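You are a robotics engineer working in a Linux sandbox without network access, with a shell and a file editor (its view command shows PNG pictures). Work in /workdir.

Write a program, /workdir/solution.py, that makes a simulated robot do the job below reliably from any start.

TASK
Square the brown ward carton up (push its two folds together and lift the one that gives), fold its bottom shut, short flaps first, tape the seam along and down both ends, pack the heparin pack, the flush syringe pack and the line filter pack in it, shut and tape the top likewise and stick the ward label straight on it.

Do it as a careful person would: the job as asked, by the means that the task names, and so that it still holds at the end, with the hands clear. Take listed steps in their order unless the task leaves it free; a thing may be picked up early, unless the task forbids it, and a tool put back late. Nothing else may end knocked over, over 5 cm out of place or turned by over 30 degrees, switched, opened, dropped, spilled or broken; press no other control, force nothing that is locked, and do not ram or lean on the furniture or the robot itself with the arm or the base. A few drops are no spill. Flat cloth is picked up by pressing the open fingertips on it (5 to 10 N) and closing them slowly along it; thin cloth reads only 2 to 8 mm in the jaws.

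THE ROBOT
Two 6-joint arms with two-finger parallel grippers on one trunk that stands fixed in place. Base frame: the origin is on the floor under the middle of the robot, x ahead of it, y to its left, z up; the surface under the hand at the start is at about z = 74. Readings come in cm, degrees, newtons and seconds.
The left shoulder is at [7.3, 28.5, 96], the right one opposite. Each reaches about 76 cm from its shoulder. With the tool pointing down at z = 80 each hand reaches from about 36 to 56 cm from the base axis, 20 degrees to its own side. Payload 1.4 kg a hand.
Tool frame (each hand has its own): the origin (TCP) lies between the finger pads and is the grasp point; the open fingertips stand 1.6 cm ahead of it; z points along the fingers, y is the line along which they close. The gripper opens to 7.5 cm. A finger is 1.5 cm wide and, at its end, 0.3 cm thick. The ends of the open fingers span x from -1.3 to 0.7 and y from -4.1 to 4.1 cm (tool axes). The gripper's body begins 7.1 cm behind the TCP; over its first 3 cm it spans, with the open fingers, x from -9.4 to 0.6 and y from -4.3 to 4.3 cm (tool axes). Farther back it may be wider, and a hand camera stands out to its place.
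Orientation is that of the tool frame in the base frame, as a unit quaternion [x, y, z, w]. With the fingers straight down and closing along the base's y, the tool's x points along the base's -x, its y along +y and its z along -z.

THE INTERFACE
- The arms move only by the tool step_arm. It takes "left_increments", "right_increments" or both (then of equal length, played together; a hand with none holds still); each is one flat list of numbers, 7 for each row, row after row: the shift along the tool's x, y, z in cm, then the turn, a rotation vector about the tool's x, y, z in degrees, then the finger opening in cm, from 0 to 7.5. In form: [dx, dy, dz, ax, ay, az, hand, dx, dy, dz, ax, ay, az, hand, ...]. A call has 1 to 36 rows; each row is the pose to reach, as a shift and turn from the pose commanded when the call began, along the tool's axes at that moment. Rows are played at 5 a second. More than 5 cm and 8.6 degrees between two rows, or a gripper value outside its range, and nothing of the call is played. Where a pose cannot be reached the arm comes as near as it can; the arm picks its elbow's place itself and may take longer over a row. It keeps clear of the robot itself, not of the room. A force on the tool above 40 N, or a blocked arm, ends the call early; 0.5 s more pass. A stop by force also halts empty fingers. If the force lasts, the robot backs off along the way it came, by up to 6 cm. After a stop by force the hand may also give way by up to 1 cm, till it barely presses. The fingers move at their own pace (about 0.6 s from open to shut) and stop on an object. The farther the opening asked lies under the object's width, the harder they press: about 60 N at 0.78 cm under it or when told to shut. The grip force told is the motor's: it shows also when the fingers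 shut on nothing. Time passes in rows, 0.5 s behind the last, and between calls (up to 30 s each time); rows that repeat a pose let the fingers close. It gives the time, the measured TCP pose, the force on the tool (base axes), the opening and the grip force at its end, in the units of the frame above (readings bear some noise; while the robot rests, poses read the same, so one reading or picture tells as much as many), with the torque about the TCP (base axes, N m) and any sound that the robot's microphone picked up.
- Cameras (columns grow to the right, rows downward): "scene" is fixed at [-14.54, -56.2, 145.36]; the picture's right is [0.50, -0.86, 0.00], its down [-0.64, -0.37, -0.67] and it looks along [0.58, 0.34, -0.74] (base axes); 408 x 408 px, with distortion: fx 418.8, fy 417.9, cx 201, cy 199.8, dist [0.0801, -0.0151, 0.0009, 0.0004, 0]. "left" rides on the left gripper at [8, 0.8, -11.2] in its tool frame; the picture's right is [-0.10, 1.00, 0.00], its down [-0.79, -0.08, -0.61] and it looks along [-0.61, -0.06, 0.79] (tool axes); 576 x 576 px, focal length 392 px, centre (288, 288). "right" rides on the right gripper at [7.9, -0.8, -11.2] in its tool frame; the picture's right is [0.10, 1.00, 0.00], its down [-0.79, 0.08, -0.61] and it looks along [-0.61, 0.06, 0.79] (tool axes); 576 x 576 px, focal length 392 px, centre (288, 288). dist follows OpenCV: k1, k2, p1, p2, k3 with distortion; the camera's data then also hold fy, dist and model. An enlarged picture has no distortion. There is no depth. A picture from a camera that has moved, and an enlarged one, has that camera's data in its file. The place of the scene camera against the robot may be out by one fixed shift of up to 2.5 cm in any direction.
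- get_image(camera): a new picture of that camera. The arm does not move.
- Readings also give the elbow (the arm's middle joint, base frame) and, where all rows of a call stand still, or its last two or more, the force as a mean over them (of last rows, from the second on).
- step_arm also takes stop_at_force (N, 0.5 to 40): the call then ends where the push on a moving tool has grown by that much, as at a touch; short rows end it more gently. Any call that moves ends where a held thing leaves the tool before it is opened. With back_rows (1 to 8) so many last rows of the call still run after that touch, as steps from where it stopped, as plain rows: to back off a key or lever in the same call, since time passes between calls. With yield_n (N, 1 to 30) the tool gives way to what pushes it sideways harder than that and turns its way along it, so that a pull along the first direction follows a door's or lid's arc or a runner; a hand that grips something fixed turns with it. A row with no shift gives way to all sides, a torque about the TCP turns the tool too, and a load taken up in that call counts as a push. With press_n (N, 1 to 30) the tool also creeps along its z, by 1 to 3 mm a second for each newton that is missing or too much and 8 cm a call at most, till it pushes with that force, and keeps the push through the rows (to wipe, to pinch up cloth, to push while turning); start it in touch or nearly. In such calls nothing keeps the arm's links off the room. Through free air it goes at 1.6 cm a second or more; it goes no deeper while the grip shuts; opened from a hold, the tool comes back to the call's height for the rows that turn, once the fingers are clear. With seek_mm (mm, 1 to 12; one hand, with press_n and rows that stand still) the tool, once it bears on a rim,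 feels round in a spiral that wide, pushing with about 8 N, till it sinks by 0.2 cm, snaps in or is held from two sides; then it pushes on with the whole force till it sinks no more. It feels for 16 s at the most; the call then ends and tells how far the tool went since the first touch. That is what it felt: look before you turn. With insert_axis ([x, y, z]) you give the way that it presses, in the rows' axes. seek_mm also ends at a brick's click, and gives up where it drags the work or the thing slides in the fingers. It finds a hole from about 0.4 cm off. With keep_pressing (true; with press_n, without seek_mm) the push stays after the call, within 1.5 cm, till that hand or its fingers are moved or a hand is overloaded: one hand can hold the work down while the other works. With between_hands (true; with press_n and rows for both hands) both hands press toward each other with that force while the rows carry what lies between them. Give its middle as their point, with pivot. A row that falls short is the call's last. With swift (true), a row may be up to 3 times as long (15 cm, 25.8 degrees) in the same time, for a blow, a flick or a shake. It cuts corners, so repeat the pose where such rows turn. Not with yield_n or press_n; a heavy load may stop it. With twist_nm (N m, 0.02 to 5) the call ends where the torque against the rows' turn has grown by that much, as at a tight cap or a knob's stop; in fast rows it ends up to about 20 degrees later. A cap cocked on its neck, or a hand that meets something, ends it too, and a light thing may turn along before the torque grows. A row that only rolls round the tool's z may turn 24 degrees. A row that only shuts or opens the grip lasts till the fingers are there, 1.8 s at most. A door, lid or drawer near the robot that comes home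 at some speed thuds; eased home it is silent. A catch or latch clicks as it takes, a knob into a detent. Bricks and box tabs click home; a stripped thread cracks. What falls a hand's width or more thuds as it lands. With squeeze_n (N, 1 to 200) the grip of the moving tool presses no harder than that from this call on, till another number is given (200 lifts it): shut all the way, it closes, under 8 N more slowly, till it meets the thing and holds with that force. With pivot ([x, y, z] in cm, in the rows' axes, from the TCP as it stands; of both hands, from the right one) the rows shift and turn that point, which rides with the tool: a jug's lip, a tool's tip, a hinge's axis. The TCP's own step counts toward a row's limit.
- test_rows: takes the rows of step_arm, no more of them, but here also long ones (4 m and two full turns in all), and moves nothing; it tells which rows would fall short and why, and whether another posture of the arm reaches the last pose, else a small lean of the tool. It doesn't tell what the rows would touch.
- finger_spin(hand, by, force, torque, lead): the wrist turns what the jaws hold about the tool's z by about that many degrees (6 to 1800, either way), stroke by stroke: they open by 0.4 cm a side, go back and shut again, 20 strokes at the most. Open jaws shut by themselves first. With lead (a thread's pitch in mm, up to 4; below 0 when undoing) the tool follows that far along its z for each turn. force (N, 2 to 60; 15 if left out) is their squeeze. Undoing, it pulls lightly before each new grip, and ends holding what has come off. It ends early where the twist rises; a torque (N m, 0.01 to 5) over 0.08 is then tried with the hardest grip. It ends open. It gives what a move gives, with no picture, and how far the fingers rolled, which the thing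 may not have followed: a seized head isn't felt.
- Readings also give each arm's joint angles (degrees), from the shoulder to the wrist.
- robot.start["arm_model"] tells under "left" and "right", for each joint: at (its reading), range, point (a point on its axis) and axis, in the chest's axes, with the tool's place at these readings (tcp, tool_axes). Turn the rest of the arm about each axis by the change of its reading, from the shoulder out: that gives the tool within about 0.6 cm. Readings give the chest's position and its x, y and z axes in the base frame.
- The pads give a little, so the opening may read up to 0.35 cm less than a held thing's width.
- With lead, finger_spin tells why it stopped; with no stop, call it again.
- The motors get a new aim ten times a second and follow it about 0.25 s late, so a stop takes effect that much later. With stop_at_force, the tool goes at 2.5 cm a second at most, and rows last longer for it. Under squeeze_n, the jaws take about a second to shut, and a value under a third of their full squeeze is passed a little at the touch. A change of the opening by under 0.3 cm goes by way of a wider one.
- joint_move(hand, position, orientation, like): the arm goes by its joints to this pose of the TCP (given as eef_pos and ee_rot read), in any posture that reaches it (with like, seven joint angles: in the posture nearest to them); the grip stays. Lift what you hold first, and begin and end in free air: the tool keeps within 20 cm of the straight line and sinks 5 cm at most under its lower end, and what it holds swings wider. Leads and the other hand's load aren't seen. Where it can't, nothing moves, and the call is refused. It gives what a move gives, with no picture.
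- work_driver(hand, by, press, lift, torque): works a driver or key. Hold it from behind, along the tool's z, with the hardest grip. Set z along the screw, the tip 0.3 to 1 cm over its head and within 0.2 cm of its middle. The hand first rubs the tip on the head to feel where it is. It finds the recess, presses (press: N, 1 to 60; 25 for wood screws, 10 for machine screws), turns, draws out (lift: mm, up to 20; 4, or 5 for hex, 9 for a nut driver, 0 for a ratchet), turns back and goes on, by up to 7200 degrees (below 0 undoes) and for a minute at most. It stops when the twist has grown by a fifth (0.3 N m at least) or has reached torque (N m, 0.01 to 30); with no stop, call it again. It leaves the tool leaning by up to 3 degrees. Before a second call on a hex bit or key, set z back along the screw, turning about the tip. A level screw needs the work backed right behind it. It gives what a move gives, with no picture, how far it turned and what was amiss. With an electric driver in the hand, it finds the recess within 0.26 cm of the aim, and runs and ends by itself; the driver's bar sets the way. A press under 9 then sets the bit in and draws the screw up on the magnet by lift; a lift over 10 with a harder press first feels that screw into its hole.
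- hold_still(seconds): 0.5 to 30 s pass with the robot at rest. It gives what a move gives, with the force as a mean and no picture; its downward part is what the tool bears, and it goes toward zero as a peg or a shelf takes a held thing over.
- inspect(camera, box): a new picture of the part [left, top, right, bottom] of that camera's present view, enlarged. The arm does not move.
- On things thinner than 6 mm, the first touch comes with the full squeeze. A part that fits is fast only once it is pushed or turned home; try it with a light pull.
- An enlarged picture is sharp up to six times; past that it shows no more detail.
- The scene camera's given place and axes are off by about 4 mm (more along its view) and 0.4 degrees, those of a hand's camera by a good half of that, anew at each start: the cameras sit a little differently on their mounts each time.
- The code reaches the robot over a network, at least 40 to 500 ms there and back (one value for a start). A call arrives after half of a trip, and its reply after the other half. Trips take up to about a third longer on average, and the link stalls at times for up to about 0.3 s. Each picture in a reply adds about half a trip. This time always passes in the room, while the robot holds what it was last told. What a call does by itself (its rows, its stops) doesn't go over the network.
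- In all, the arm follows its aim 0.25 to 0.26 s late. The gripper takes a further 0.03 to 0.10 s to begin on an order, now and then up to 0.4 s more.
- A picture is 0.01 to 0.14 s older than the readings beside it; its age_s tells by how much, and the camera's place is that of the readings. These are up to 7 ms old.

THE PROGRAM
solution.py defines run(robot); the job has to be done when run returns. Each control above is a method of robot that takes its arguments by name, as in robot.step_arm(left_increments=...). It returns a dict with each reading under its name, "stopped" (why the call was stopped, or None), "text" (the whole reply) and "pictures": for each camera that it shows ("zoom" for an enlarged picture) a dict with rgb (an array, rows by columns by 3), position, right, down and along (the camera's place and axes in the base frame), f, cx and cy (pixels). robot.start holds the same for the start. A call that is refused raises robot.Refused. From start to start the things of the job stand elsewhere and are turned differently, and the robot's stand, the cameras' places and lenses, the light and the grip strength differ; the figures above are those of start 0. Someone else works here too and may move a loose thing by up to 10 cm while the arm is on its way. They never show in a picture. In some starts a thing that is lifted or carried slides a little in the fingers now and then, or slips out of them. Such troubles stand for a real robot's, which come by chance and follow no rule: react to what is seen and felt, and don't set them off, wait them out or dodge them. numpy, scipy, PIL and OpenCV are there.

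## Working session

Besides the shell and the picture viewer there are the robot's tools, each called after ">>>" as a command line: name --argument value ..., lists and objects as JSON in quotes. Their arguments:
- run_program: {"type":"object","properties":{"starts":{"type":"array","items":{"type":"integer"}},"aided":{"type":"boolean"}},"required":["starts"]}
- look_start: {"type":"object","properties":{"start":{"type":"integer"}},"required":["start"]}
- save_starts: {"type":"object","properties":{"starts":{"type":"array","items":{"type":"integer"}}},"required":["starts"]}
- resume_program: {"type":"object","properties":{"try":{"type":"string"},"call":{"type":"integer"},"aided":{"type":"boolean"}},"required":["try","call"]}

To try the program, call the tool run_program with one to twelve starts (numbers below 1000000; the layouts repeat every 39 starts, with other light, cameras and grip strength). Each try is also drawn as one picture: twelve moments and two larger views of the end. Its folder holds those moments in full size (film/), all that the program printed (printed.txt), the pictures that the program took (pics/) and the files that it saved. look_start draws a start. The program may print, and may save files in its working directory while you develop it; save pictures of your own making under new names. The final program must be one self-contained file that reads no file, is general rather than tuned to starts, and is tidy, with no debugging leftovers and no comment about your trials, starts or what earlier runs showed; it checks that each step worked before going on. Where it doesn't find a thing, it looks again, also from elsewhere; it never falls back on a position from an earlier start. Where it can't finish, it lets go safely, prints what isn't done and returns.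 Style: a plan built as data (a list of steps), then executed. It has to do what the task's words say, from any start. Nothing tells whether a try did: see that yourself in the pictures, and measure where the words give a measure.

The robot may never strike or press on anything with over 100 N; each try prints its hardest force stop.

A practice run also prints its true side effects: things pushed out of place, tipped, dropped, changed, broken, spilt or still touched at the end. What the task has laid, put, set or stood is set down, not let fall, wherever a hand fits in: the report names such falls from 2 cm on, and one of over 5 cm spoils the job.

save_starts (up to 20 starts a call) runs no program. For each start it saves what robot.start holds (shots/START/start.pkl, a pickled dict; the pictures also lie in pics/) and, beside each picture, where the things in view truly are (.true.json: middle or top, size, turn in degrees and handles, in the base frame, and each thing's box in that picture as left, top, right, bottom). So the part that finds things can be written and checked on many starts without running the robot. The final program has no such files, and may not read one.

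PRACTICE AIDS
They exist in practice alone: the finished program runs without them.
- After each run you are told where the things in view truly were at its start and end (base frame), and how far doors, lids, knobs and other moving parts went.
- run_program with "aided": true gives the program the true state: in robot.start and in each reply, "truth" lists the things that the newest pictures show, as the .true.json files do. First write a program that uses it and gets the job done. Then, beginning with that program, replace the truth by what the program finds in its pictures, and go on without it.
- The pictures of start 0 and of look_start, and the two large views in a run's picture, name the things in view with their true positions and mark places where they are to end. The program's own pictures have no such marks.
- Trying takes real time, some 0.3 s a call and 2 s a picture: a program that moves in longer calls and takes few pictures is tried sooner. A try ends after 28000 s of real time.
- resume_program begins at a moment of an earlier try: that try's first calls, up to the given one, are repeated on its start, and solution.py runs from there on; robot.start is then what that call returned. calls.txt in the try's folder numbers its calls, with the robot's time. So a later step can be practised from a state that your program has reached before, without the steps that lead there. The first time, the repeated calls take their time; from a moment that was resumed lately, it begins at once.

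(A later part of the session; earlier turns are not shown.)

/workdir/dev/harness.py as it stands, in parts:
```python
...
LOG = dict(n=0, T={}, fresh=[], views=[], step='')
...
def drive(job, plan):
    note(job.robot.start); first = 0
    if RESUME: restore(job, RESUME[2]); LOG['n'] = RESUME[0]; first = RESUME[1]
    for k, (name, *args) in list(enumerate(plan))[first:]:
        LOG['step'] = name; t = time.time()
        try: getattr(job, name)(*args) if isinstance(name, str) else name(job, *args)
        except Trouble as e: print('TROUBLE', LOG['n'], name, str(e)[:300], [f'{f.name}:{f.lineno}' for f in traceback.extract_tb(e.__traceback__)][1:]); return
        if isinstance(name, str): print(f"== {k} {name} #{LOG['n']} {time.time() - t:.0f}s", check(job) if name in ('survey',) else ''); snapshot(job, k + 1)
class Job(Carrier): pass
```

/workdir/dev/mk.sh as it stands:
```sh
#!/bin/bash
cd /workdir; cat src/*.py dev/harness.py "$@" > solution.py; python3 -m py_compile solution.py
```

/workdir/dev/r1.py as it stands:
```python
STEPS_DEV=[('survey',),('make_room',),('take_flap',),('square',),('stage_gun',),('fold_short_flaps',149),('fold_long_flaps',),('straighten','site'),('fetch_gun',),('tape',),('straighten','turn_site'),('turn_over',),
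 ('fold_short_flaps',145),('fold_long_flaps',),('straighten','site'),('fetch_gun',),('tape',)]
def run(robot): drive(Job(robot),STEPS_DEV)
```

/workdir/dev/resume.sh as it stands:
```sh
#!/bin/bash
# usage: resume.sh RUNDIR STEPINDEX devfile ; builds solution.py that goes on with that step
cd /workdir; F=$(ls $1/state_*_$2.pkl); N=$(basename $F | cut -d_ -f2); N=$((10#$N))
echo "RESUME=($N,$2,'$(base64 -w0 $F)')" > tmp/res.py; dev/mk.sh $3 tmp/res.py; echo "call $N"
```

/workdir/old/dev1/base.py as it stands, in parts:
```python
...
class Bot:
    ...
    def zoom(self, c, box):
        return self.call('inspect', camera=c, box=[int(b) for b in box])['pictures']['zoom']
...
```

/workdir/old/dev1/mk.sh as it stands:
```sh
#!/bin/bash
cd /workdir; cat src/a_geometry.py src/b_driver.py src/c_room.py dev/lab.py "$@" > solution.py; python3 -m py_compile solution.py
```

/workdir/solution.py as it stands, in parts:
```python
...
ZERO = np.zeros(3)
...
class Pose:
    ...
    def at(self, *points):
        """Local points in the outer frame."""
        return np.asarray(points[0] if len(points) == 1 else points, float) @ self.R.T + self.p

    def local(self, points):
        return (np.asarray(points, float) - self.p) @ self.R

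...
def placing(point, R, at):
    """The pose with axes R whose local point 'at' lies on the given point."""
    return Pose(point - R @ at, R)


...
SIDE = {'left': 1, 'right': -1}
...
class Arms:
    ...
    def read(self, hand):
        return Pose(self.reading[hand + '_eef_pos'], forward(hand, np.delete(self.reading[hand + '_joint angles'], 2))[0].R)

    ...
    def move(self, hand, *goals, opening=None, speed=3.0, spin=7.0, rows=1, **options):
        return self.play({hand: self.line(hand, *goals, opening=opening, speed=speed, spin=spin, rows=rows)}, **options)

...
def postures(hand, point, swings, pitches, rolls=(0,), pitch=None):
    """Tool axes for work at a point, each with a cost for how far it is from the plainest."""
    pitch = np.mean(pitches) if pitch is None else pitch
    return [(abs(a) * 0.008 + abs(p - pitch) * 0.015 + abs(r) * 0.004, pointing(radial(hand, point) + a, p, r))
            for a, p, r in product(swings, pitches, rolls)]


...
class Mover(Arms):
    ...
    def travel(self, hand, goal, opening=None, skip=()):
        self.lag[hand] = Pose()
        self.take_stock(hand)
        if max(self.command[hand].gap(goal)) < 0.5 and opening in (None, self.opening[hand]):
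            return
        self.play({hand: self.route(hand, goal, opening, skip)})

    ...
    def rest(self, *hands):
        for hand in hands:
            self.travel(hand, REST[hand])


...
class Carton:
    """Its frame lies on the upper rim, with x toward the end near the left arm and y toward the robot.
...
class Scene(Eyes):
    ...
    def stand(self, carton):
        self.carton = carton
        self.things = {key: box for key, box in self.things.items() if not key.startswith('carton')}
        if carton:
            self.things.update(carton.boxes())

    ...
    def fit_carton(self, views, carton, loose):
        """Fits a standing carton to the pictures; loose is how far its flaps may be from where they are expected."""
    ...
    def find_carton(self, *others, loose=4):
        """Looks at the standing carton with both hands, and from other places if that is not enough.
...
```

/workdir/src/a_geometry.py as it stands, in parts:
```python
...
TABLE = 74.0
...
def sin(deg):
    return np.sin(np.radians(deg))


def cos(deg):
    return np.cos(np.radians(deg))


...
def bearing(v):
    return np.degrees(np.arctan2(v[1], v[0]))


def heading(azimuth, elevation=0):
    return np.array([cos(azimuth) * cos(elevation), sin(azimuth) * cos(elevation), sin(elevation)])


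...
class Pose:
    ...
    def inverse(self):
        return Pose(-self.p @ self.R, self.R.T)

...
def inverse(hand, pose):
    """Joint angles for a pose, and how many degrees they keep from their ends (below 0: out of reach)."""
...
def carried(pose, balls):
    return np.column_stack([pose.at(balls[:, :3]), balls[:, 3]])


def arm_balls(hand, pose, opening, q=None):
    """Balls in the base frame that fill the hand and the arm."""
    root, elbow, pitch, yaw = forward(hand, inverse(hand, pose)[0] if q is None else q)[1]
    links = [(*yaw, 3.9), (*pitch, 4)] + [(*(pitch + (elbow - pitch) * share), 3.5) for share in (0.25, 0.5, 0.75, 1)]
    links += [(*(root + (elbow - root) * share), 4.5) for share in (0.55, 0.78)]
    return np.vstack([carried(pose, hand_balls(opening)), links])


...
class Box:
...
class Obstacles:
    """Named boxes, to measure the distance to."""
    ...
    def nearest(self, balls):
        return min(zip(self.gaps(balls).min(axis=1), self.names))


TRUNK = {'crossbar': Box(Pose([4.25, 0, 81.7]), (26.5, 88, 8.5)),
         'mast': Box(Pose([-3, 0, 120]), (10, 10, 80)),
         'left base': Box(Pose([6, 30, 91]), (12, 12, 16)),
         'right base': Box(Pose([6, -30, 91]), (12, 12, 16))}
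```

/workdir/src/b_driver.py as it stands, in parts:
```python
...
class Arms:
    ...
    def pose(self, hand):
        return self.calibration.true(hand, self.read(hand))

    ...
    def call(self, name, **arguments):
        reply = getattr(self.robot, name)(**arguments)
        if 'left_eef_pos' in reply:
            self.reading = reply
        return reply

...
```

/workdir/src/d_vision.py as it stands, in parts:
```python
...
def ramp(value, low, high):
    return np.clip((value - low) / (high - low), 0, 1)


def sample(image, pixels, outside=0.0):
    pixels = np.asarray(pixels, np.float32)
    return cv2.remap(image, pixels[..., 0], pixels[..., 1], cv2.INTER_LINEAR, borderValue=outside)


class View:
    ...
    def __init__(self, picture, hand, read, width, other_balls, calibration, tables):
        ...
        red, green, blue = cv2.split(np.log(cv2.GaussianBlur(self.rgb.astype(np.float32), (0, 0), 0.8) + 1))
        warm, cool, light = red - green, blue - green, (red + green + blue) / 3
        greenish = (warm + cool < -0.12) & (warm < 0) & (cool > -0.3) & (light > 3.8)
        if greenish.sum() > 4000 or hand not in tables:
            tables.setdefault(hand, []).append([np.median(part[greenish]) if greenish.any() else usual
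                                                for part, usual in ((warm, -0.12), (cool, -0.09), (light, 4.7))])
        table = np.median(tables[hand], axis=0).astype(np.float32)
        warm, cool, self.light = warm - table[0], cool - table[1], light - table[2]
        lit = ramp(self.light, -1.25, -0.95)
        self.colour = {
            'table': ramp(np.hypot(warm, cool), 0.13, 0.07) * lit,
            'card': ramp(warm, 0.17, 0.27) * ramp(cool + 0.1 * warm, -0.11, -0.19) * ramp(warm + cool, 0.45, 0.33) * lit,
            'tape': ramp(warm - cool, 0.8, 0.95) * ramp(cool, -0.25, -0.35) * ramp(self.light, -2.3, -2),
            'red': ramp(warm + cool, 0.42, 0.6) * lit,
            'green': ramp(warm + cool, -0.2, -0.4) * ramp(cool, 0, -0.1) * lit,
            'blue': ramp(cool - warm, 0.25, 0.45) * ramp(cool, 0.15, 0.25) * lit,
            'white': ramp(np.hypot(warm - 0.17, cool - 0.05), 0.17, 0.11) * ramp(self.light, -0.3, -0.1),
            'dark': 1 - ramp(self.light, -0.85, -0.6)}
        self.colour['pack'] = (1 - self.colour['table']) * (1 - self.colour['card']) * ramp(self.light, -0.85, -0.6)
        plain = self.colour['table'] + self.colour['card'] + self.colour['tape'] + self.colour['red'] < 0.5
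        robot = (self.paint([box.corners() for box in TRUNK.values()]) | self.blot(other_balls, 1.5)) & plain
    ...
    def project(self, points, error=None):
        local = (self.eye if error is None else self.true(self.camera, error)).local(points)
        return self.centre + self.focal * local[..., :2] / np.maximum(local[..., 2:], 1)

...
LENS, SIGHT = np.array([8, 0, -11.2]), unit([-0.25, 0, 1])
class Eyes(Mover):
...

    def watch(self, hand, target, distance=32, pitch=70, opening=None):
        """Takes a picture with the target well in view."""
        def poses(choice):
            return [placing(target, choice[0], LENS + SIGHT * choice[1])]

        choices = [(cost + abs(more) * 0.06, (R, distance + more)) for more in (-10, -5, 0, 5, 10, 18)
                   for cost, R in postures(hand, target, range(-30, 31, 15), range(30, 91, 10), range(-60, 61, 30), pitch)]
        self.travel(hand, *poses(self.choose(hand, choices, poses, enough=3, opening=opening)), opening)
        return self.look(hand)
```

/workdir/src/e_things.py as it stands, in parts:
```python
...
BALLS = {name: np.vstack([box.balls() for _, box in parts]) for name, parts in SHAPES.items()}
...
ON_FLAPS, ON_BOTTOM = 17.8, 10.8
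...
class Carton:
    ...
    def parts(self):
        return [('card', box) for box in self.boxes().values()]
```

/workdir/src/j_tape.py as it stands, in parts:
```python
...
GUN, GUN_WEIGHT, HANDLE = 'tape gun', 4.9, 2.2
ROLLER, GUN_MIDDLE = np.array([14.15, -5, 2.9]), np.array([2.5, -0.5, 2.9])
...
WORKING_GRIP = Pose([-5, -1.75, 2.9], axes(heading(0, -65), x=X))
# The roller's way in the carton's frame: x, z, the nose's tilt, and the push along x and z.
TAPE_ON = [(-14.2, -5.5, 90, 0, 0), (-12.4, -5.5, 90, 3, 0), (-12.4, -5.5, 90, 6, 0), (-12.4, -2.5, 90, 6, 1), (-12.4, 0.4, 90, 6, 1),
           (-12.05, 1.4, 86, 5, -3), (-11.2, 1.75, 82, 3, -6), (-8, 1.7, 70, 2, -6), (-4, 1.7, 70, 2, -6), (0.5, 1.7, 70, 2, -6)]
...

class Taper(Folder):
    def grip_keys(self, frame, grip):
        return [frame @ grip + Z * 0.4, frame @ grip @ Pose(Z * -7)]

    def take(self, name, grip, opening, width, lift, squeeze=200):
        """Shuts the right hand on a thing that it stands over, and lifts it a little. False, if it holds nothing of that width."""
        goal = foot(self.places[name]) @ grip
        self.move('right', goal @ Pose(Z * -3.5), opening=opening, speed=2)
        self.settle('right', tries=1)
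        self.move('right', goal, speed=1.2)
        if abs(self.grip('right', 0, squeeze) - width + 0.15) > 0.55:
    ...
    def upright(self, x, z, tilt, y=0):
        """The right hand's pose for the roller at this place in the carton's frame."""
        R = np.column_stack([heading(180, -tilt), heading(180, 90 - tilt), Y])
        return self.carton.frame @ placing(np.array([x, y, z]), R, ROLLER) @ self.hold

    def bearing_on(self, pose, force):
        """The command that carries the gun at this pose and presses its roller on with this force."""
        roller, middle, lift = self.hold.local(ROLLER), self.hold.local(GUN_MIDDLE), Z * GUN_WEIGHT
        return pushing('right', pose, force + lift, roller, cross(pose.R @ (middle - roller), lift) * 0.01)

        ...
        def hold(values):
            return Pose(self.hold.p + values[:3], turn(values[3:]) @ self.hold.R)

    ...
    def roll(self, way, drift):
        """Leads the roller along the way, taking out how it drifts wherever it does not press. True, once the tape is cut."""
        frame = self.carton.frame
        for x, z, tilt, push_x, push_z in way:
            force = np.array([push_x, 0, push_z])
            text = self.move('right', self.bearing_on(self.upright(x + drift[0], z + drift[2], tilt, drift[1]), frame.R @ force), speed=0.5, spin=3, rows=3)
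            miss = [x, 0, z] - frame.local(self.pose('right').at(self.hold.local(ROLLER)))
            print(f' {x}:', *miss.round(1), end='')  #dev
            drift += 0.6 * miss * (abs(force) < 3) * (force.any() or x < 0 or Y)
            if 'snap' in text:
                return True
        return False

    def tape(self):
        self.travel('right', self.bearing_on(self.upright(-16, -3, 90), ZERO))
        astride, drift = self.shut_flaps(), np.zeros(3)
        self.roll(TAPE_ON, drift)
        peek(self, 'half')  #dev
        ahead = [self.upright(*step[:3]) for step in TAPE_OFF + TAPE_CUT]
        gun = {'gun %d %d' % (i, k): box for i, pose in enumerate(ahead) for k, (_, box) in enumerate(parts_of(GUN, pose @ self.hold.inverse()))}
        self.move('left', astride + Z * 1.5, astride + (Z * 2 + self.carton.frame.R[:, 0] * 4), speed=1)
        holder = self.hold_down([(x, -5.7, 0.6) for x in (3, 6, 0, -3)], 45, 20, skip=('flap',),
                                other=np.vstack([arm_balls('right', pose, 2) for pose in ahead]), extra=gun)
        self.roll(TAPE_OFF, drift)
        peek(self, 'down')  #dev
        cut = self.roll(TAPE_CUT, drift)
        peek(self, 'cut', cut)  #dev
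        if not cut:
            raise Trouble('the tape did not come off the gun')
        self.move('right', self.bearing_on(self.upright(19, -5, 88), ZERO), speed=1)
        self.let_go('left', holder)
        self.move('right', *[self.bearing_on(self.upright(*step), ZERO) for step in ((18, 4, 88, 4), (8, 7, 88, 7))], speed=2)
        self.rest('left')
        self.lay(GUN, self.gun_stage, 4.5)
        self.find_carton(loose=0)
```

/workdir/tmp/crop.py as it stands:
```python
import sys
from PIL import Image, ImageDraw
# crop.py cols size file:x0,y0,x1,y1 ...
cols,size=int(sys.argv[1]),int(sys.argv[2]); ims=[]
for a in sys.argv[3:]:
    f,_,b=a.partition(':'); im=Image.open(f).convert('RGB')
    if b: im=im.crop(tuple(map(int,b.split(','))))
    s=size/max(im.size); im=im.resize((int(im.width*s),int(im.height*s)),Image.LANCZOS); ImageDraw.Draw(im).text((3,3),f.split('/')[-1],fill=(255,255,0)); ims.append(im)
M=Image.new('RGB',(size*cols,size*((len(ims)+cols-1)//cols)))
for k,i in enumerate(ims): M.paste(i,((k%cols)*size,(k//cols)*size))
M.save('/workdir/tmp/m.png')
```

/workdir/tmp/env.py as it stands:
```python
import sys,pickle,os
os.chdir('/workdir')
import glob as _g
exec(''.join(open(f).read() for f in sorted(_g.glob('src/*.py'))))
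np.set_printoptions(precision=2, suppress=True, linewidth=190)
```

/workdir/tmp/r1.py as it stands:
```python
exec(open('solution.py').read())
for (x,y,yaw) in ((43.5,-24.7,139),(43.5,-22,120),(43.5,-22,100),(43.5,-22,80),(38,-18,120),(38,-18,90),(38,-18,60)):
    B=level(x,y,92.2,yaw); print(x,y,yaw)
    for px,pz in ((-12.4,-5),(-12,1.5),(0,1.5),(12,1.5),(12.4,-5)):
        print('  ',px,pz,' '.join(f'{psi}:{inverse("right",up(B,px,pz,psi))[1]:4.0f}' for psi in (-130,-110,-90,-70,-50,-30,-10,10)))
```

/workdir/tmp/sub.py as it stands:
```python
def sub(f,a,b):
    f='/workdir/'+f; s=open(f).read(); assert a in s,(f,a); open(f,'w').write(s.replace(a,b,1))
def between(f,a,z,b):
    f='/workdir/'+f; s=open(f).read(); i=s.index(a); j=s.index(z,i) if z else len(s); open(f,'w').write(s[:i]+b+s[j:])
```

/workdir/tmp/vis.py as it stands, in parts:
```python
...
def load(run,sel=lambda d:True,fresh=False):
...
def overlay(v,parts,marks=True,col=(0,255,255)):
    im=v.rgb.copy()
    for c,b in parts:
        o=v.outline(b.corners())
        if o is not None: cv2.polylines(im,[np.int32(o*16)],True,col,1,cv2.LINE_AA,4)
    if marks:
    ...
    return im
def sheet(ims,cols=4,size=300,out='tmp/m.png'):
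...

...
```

View /workdir/tmp/m.png

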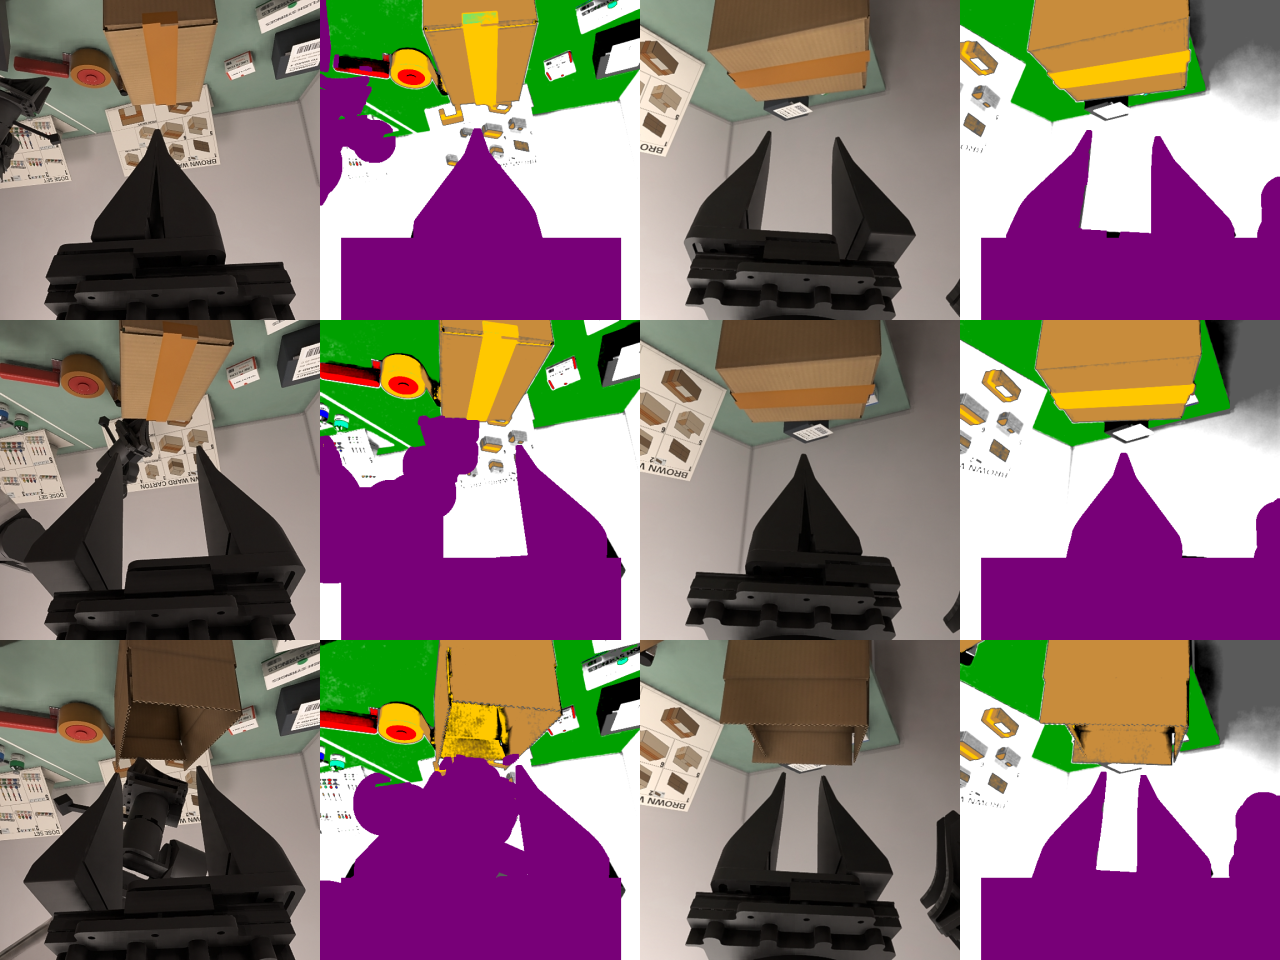

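```bash
cd /workdir && cat > tmp/e1.py <<'E'
from sub import *
f='src/d_vision.py'
sub(f,"""        lit = ramp(self.light, -1.25, -0.95)
""","""        self.orange, lit = warm - cool, ramp(self.light, -1.25, -0.95)
""")
sub(f,"'tape': ramp(warm - cool, 0.8, 0.95)","'tape': ramp(self.orange, 0.8, 0.95)")
between(f,"    def watch(self, hand","        self.travel(hand, *poses(self.choose",'''    def watch(self, hand, target, distance=32, pitch=70, opening=None, facing=ZERO):
        """Takes a picture with the target well in view; if it faces one way, from that side."""
        def poses(choice):
            return [placing(target, choice[0], LENS + SIGHT * choice[1])]

        rolls = range(-105, 106, 15) if facing.any() else range(-60, 61, 30)
        choices = [(cost + abs(more) * 0.06 + 8 * facing @ R @ SIGHT, (R, distance + more)) for more in (-10, -5, 0, 5, 10, 18)
                   for cost, R in postures(hand, target, range(-30, 31, 15), range(30, 91, 10), rolls, pitch)]
''')
f='src/j_tape.py'
between(f,"TAPE_ON = ","\n\nclass Taper",'''TAPE_ON = [(-14.2, -6.6, 90, 0, 0), (-12.4, -6, 90, 3, 1), (-12.4, -5, 90, 6, 1), (-12.4, -2.5, 90, 6, 1), (-12.4, 0.2, 90, 5, 1),
           (-12.05, 1.2, 86, 4, -2), (-11.2, 1.6, 82, 2, -5), (-8, 1.6, 70, 2, -6), (-4, 1.6, 70, 2, -6), (0.5, 1.6, 70, 2, -6)]
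TAPE_OFF = [(3.5, 1.6, 65, 2, -6), (7, 1.6, 55, 2, -6), (10.5, 1.6, 45, 2, -6), (13.6, 1, 38, 2, 0), (13, -1, 35, 0.5, -1.5),
            (12.3, -1.5, 35, -3.5, -1.5), (12.3, -4.5, 35, -3.5, -2), (12.3, -7.5, 35, -3.5, -2)]
TAPE_CUT = [(12.3, -7.5, 43, -2, -2), (12.6, -7.5, 50, -1, -2), (13.5, -7.3, 58, 0, -1), (15, -7.3, 70, 0, 0), (17, -7.3, 85, 0, 0),
            (19, -8, 90, 0, 0), (20.5, -8, 90, 0, 0)]
''')
sub(f,"""            if 'snap' in text:
                return True""","""            if 'snap' in text and way is TAPE_CUT:
                return True""")
sub(f,"""        self.move('right', self.bearing_on(self.upright(19, -5, 88), ZERO), speed=1)""","""        self.move('right', *[self.bearing_on(self.upright(*step), ZERO) for step in ((17, -6.5, 65), (19, -4, 88))], speed=1)""")
sub(f,"""        self.find_carton(loose=0)""",'''        self.find_carton(loose=0)
        self.measure_tape()

    def taped(self, views, points):
        """Which of the points on the carton's middle plane show tape: a deeper orange than the card on both sides."""
        frame, marks = self.carton.frame, np.zeros(len(points), bool)
        for view in views:
            pixels = view.project(frame.at(points[:, None] + np.outer((-5.2, -0.6, 0.6, 5.2), Y)))
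            orange = sample(view.orange, pixels)
            marks |= (sample(view.open, pixels).min(axis=1) > 0.9) & (orange[:, 1:3].min(axis=1) - orange[:, ::3].min(axis=1) > 0.25)
        return marks

    def measure_tape(self):
        frame, depths = self.carton.frame, np.arange(0.5, 10, 0.5)
        for hand, side in SIDE.items():
            views = self.watch(hand, frame.at(9 * side, 0, -2), 28, facing=frame.R[:, 0] * side)
            fit = self.fit_carton(views, self.carton, 0)
            self.stand(Carton(fit.values, self.carton.height))
            print('   tape', hand, frame.local(views[0].eye.p), *(''.join('.#'[int(k)] for k in self.taped(views, points)) for points in (np.outer(np.arange(-10, 10.1), X) + Z * 0.6, X * 11.2 * side - np.outer(depths, Z))))  #dev
            self.rest(hand)''')
E
PYTHONPATH=tmp python3 tmp/e1.py; ls runs/074_start22/*.pkl; dev/resume.sh runs/074_start22 16 dev/r1.py; python3 - <<'E'
import re
s=open('/workdir/solution.py').read()
print(len(s))
E
```

```text
runs/074_start22/state_207_9.pkl
runs/074_start22/state_251_10.pkl
runs/074_start22/state_260_11.pkl
runs/074_start22/state_276_12.pkl
runs/074_start22/state_359_13.pkl
runs/074_start22/state_390_14.pkl
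runs/074_start22/state_399_15.pkl
runs/074_start22/state_412_16.pkl
runs/074_start22/views.pkl
call 412
147761
```

>>> resume_program --try "074_start22" --call 412 --aided true

```text
start 22: the program ran to its end; ended at 1064 s after 39 calls; force stops 0; side effects: wc box front top is still touched; wc gun is still touched; picture: runs/075_start22/film.png
truly, at the start (base frame, cm): brown ward carton middle [51.3, -27.7, 74.2], turned -133.0 degrees; heparin pack middle [60.4, -4.8, 76.1], turned -135.0 degrees; brown ward carton inside top [47.9, -24.5, 81.8], turned -133.0 degrees; flush syringe pack middle [67.6, -9.9, 75.8], turned -116.0 degrees; line filter pack middle [73.7, -28.7, 76.0], turned 63.0 degrees; ward label middle [79.2, -13.8, 81.5], turned -128.0 degrees; brown ward carton back bottom flap middle [34.4, -32.4, 75.1], turned to 0.0 degrees (shut 90.0, open 0.0); brown ward carton back wall middle [41.1, -38.7, 75.1], turned to 178.0 degrees (shut 90.0, open 0.0); brown ward carton front bottom flap middle [44.6, -21.5, 74.2], turned to 0.0 degrees (shut 90.0, open 0.0); brown ward carton left bottom flap middle [47.3, -19.2, 74.8], turned to 0.0 degrees (shut 90.0, open 0.0); red tape gun middle [26.2, -54.9, 76.9], turned -41.0 degrees; brown ward carton back top flap middle [47.7, -44.9, 75.1], turned to 0.0 degrees (shut 90.0, open 0.0); brown ward carton left wall middle [53.7, -25.2, 74.8], turned to 2.0 degrees (shut 90.0, open 0.0); brown ward carton front top flap middle [58.0, -34.0, 74.2], turned to 0.0 degrees (shut 90.0, open 0.0); brown ward carton left top flap middle [60.1, -31.1, 74.8], turned to 0.0 degrees (shut 90.0, open 0.0)
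truly, at the end (base frame, cm): flush syringe pack middle [67.6, -9.9, 75.8], turned -116.0 degrees; line filter pack middle [73.7, -28.7, 76.0], turned 63.0 degrees; ward label middle [79.2, -13.8, 81.5], turned -128.0 degrees; brown ward carton front top flap middle [45.4, -21.0, 84.8], turned to 90.3 degrees (shut 90.0, open 0.0); brown ward carton left top flap middle [38.2, -17.1, 84.4], turned to 90.0 degrees (shut 90.0, open 0.0); red tape gun middle [32.8, -13.5, 94.1], turned 49.0 degrees; brown ward carton back top flap middle [39.0, -25.5, 84.8], turned to 90.3 degrees (shut 90.0, open 0.0); brown ward carton right top flap middle [46.2, -29.4, 84.4], turned to 90.1 degrees (shut 90.0, open 0.0); brown ward carton back wall middle [35.9, -27.6, 79.5], turned to 91.0 degrees (shut 90.0, open 0.0); brown ward carton right wall middle [48.4, -32.6, 79.5], turned to 89.0 degrees (shut 90.0, open 0.0); label feeder middle [81.2, -15.4, 77.7], turned -128.0 degrees
truly, parts that move: brown ward carton back bottom flap turns from 90 (shut) to 0 (open) degrees: 0 at the start, 0 to 90.4 on the way, 90.1 at the end; brown ward carton back wall turns from 90 (shut) to 0 (open) degrees: 178 at the start, 90.9 to 178 on the way, 91 at the end; brown ward carton front bottom flap turns from 90 (shut) to 0 (open) degrees: 0 at the start, 0 to 90.4 on the way, 90.1 at the end; brown ward carton left bottom flap turns from 90 (shut) to 0 (open) degrees: 0 at the start, 0 to 90.8 on the way, 89.7 at the end; brown ward carton back top flap turns from 90 (shut) to 0 (open) degrees: 0 at the start, 0 to 90.4 on the way, 90.3 at the end; brown ward carton left wall turns from 90 (shut) to 0 (open) degrees: 2 at the start, 2 to 89.1 on the way, 89 at the end; brown ward carton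 front top flap turns from 90 (shut) to 0 (open) degrees: 0 at the start, -0.9 to 90.4 on the way, 90.3 at the end; brown ward carton left top flap turns from 90 (shut) to 0 (open) degrees: 0 at the start, 0 to 91.6 on the way, 90 at the end
#417 shut [ 8.47 -0.29 -0.5 ] l[36.0, -13.8, 79.5] r[48.3, -32.5, 79.5] b[35.8, -27.5, 79.5] [48.5, -18.8, 79.5] -57.0 90 bbf=90 btf=90 fbf=90 ftf=90 lbf=90 ltf=90 lw=89 rtf=90 rw=89
 -14.2: -0.1 0.1 -0.0 -12.4: 0.3 0.4 -0.1  ! 420 ['heard: rip, snap, rip']
 -12.4: -0.1 0.2 -0.0  ! 421 ['heard: rip']
 -12.4: -0.1 -0.1 0.1  ! 422 ['heard: rip']
 -12.4: -0.3 -0.0 -0.2 -12.05: -0.7 0.1 -0.1 -11.2: -0.8 -0.1 0.1  ! 425 ['heard: rip']
 -8: -0.7 0.2 0.1  ! 426 ['heard: rip']
 -4: 0.1 0.1 0.1  ! 427 ['heard: rip, rip']
 0.5: -0.2 0.2 0.1#428 half l[36.0, -13.9, 79.5] r[48.3, -32.5, 79.5] b[35.8, -27.5, 79.5] [48.5, -18.9, 79.5] -57.0 90 bbf=90 btf=90 fbf=90 ftf=90 lbf=90 ltf=92 lw=89 rtf=92 rw=89
   hold [ 3.  -5.7  0.6] [-0.71  0.28 -0.64] (np.float64(1.6070411562019278), 'arm')
  ! 435 ['heard: rip']
 3.5: -0.1 0.2 0.0  ! 436 ['heard: rip, rip']
 7: 0.0 0.3 0.0  ! 437 ['heard: rip, rip']
 10.5: 0.2 -0.1 0.1 13.6: -0.5 -0.0 0.7 13: -0.0 0.0 0.4  ! 440 ['heard: rip']
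 12.3: -0.3 0.1 0.0  ! 441 ['heard: rip']
 12.3: -0.4 0.2 0.1  ! 442 ['heard: snap, rip']
 12.3: -0.4 0.2 0.0#443 down l[36.0, -13.9, 79.5] r[48.3, -32.5, 79.5] b[35.8, -27.5, 79.5] [48.5, -18.9, 79.5] -57.0 90 bbf=90 btf=90 fbf=90 ftf=90 lbf=90 ltf=91 lw=89 rtf=90 rw=89
 12.3: -0.5 0.1 -0.1 12.6: -1.1 0.8 -0.5 13.5: -1.1 1.1 -1.0 15: -0.6 1.7 -2.1 17: 0.6 1.4 -3.5 19: 1.8 1.2 -4.2 20.5: 1.8 -0.1 -3.6#451 cut False l[36.0, -13.9, 79.5] r[48.4, -32.6, 79.5] b[35.9, -27.6, 79.5] [48.5, -18.9, 79.5] -56.0 90 bbf=90 btf=90 fbf=90 ftf=90 lbf=90 ltf=90 lw=89 rtf=90 rw=89
TROUBLE 451 tape the tape did not come off the gun ['tape:1872']
```

```bash
cd /workdir && for d in runs/0[2-5]*; do n=$(ls $d/pics 2>/dev/null | grep -c "zoom.png"); s=$(grep -c "snap" $d/printed.txt); [ $n -gt 0 ] && echo -n "$d:$n:$s "; done; echo; grep -l "'name': 'red tape gun'" runs/*/printed.txt
```

```text
runs/024_start22:3:0 runs/025_start22:6:0 runs/026_start22:9:0 runs/041_start22:2:0 runs/042_start22:7:1 runs/043_start22:5:1 runs/044_start22:3:1 runs/045_start22:1:0 runs/046_start22:4:1 runs/048_start22:4:0 runs/049_start22:11:0 
runs/004_start2/printed.txt
runs/045_start22/printed.txt
```

```bash
cd /workdir && python3 tmp/crop.py 4 320 runs/045_start22/pics/*zoom.png runs/046_start22/pics/*zoom.png runs/044_start22/pics/*zoom.png runs/042_start22/pics/*zoom.png; ls runs/04[2-6]_start22/pics/*zoom.png | wc -l; cut -c1-200 runs/046_start22/printed.txt | head -14; cut -c1-200 runs/045_start22/printed.txt | head
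```

```text
20
  ! 1 ['heard: rip']
(13.5, -4.6, -35) [13.15  0.24 -3.87] [ 4.81 -0.23 -5.8 ]
(15, -4.6, -35) [13.28  1.22 -3.29] [-0.83  1.15 -5.3 ]
(17, -4.6, -35) [14.51  1.78 -2.99] [-1.53  1.3  -4.1 ]
(18, -4.6, -35) [15.36  1.82 -3.11] [-2.33  0.39 -3.2 ]
(19.3, -4.6, -35) [16.73  1.71 -3.33] [-1.26  0.87 -3.8 ]
(19.5, -6, -55) [16.79  1.28 -4.36] [ 0.2  -0.78 -4.6 ]
(20, -8, -70) [16.88  1.26 -6.17] [-0.05  0.92 -5.  ]
(19, -10, -70) [16.41  1.03 -7.93] [ 2.34  0.17 -1.8 ]
(19, -12, -70) [17.27 -0.33 -9.35] [7.88 1.49 1.5 ]
  ! 14 ['heard: snap']
(21, -12, -70) [ 17.7    1.19 -10.36] [-0.49  0.5  -5.5 ]
[ 44.76 -26.33  91.8 ] 135.6325252088132
left 0.9 reach
{'name': 'red tape gun', 'centre': [35.1, -52.7, 76.9], 'size': [30.7, 12.5, 5.8], 'yaw': 32.0, 'tilt': 0, 'foot_top_z': [74.0, 79.8], 'handles': [[28.1, -59.1, 76.9]]}
#13 [40.5, -28.1, 86.9] -42.0 90 bbf=90 btf=2 fbf=90 ftf=-1 lbf=90 ltf=-1 lw=89
[ 45.66 -22.48  91.8 ] 137.35704039851535
(76, 20, 0) -0.8 carton sweep (np.float64(1.8489814380996024), 'carton sweep')
TROUBLE 16 stopped in row 3 (left hand): the force on the tool passed its limit at 44 N (the readings are from after the stop); the commanded pose is now the measured one
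```

View /workdir/tmp/m.png

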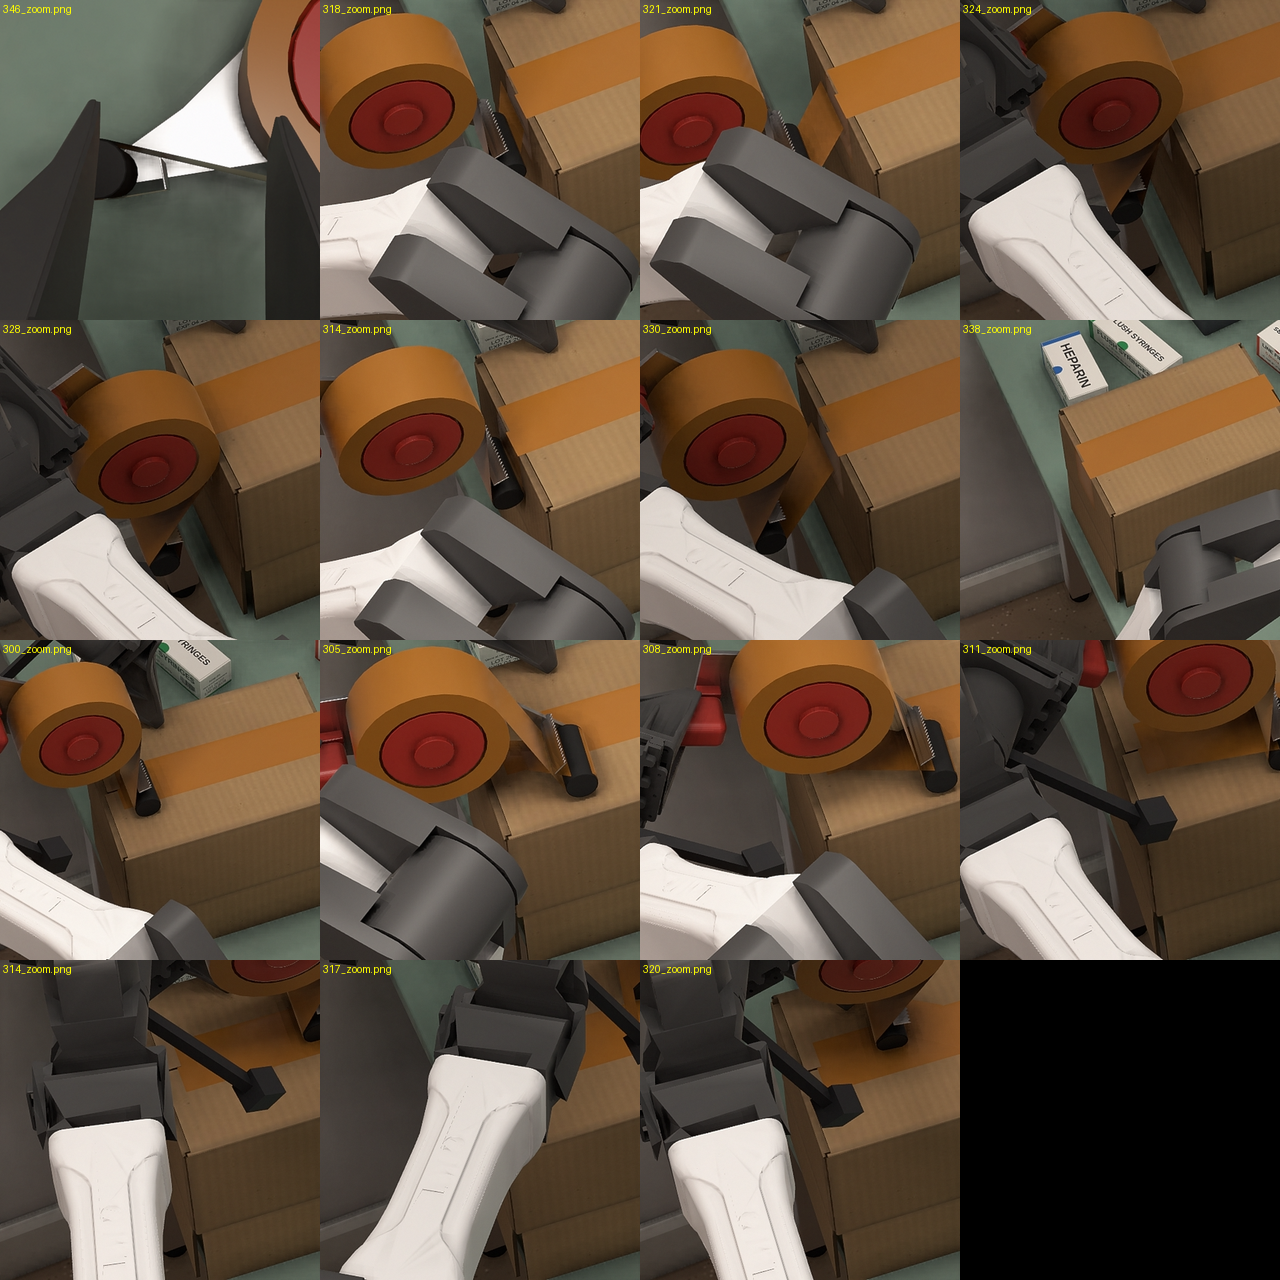

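```bash
cd /workdir && cat > tmp/t.py <<'E'
exec(open('/workdir/tmp/env.py').read())
class J(Taper):
    def __init__(s): s.hold=WORKING_GRIP
j=J(); T=Obstacles({**TRUNK,'table':Box(Pose(Z*(TABLE-10)),(400,400,20))})
for site in ((42,-22.5,124),(41,-24,120),(44,-24,128),(38,-27,124)):
  for h in (ON_FLAPS,ON_BOTTOM):
    j.carton=Carton([*site,0,90,90,90,90],h); out=[]
    for t in (15,20,25,30,35):
        P=j.upright(12.3,-7.3,t); q,m=inverse('right',P)
        g,n=T.nearest(np.vstack([arm_balls('right',P,2),carried(P@j.hold.inverse(),BALLS[GUN])[BALLS[GUN][:,0]<10]]))
        out.append(f'{t}: {m:.0f} {g:.1f}{n[:2]}')
    print(site,h,' | '.join(out),q.round())
E
python3 tmp/t.py
```

```text
(42, -22.5, 124) 17.8 15: 13 1.9ma | 20: 15 2.4ma | 25: 18 2.9ma | 30: 22 3.6ma | 35: 25 4.5ma [ 80.   1. 136. -15. 153. -29.]
(42, -22.5, 124) 10.8 15: 13 -3.4cr | 20: 15 -2.1cr | 25: 18 -0.9cr | 30: 22 0.3cr | 35: 25 1.3cr [ 80.  14. 143. -35. 153. -29.]
(41, -24, 120) 17.8 15: 11 2.7ma | 20: 13 3.1ma | 25: 16 3.6ma | 30: 19 4.2ma | 35: 23 4.9ma [ 79.   3. 134. -11. 155. -25.]
(41, -24, 120) 10.8 15: 11 -3.4cr | 20: 13 -2.1cr | 25: 16 -0.9cr | 30: 19 0.3cr | 35: 23 1.3cr [ 79.  15. 141. -30. 155. -25.]
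(44, -24, 128) 17.8 15: 18 2.4ma | 20: 20 3.1ma | 25: 23 4.0ma | 30: 27 5.0ma | 35: 30 6.1ma [ 77.  -7. 145. -22. 147. -35.]
(44, -24, 128) 10.8 15: 11 -3.4cr | 20: 20 -2.1cr | 25: 23 -0.9cr | 30: 24 0.3cr | 35: 23 1.4cr [ 77.   9. 152. -45. 147. -35.]
(38, -27, 124) 17.8 15: 7 -1.6ma | 20: 10 -1.0ma | 25: 13 -0.3ma | 30: 16 0.6ma | 35: 19 1.5ma [ 87. -10. 144.  -2. 159. -18.]
(38, -27, 124) 10.8 15: 7 -3.5cr | 20: 10 -2.1cr | 25: 13 -0.9cr | 30: 16 0.3cr | 35: 19 1.3cr [ 87.   4. 152. -24. 159. -18.]
```

```bash
cd /workdir && cat > tmp/t.py <<'E'
exec(open('/workdir/tmp/vis.py').read())
V=load('runs/074_start22',lambda d:d['n'] in(249,251,258,260))
class J(Taper):
    def __init__(s): s.places={}
carton_miss=lambda *a:''
j=J(); ims=[]
for vs in (V[:2],V[2:]):
    j.calibration=vs[0].cal; c=Carton(*vs[0].rec['job'][1]); f=j.fit_carton(vs,c,0); j.carton=Carton(f.values,c.height)
    d=np.arange(-.5,8,.25); pts=X*11.2-np.outer(d,Z); m=j.taped(vs[:1],pts); print(d[m], j.carton.frame.local(vs[0].eye.p))
    im=overlay(vs[0],j.carton.parts(),False)
    for p in vs[0].project(j.carton.frame.at(X*11.2-np.outer(range(6),Z))): cv2.circle(im,tuple(np.int32(p)),1,(255,255,255),-1)
    ims.append(im[:220,180:400])
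sheet(ims,2,440)
E
python3 tmp/t.py
```

```text
   carton [ 41.8 -22.4 123.2  -2.2  90.   90.   90.   90. ] 256 0.91 
[-0.25  0.    0.25  0.5   0.75  1.    1.25  1.5 ] [35.68  0.07 24.65]
   carton [ 44.  -24.7 110.6  -2.3  90.   90.   90.   90. ] 259 0.94 
[-0.25  0.    0.25  0.5   0.75  1.    1.25  1.5 ] [33.92  7.84 24.52]
```

View /workdir/tmp/m.png

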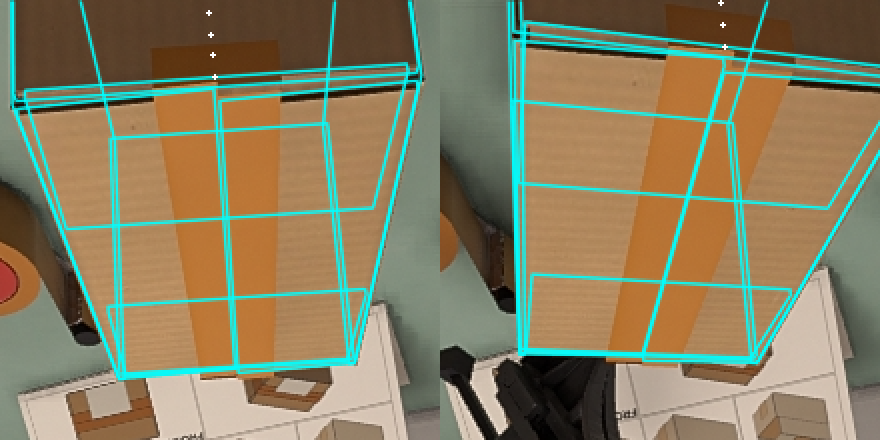

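```bash
cd /workdir && cat > dev/x1.py <<'E'
TAPE_ON[:3] = [(-14.2, -5.2, 90, 0, 0), (-12.4, -4.8, 90, 3, 1), (-12.4, -4.2, 90, 6, 1)]
TAPE_OFF[3:] = [(13.6, 1, 34, 2, 0), (13, -1, 27, 0.5, -1.5), (12.3, -1.5, 25, -3.5, -1.5), (12.3, -4.5, 24, -3.5, -2), (12.3, -8, 24, -3.5, -2)]
TAPE_CUT[:] = [(12.3, -8 - k * .1, 28 + 4 * k, -2.5, -2) for k in range(7)] + TAPE_CUT[2:]
def gun_true(job):
    job.call('get_image', camera='scene'); t = LOG['T']['red tape gun']; F = job.carton.frame
    c, h = F.local(t['centre']), F.local(t['handles'][0]); d = h - c
    tilt = bearing(d[::2]) + 10.4
    R = np.column_stack([heading(180, -tilt), heading(180, 90 - tilt), Y])
    return 'true', round(tilt, 1), (c + R @ (ROLLER - [0, 0, 2.9])).round(1)
def roll(self, way, drift):
    frame = self.carton.frame
    for x, z, tilt, push_x, push_z in way:
        force = np.array([push_x, 0, push_z])
        text = self.move('right', self.bearing_on(self.upright(x + drift[0], z + drift[2], tilt, drift[1]), frame.R @ force), speed=0.5, spin=3, rows=3)
        miss = [x, 0, z] - frame.local(self.pose('right').at(self.hold.local(ROLLER)))
        print(x, z, tilt, miss.round(1), *(gun_true(self) if x > 12 or x < -12.3 else ()))
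        drift += 0.6 * miss * (abs(force) < 3) * (force.any() or x < 0 or Y)
        if 'snap' in text and way is TAPE_CUT: return True
    return False
Taper.roll = roll
STEPS_DEV=[0]*9+[('tape',)]
def run(robot): drive(Job(robot),STEPS_DEV)
E
python3 - <<'E'
import numpy as np
# handle relative to centre in the gun's frame
d=np.array([28.1-35.1,-59.1+52.7]); a=np.radians(32); print(d@[np.cos(a),np.sin(a)],d@[-np.sin(a),np.cos(a)])
E
sed -i 's/STEPS_DEV=\[0\]\*9/STEPS_DEV=[("x",)]*9/' dev/x1.py; dev/resume.sh runs/074_start22 9 dev/x1.py
```

```text
-9.327819964187492 -1.7180729657686902
call 207
```

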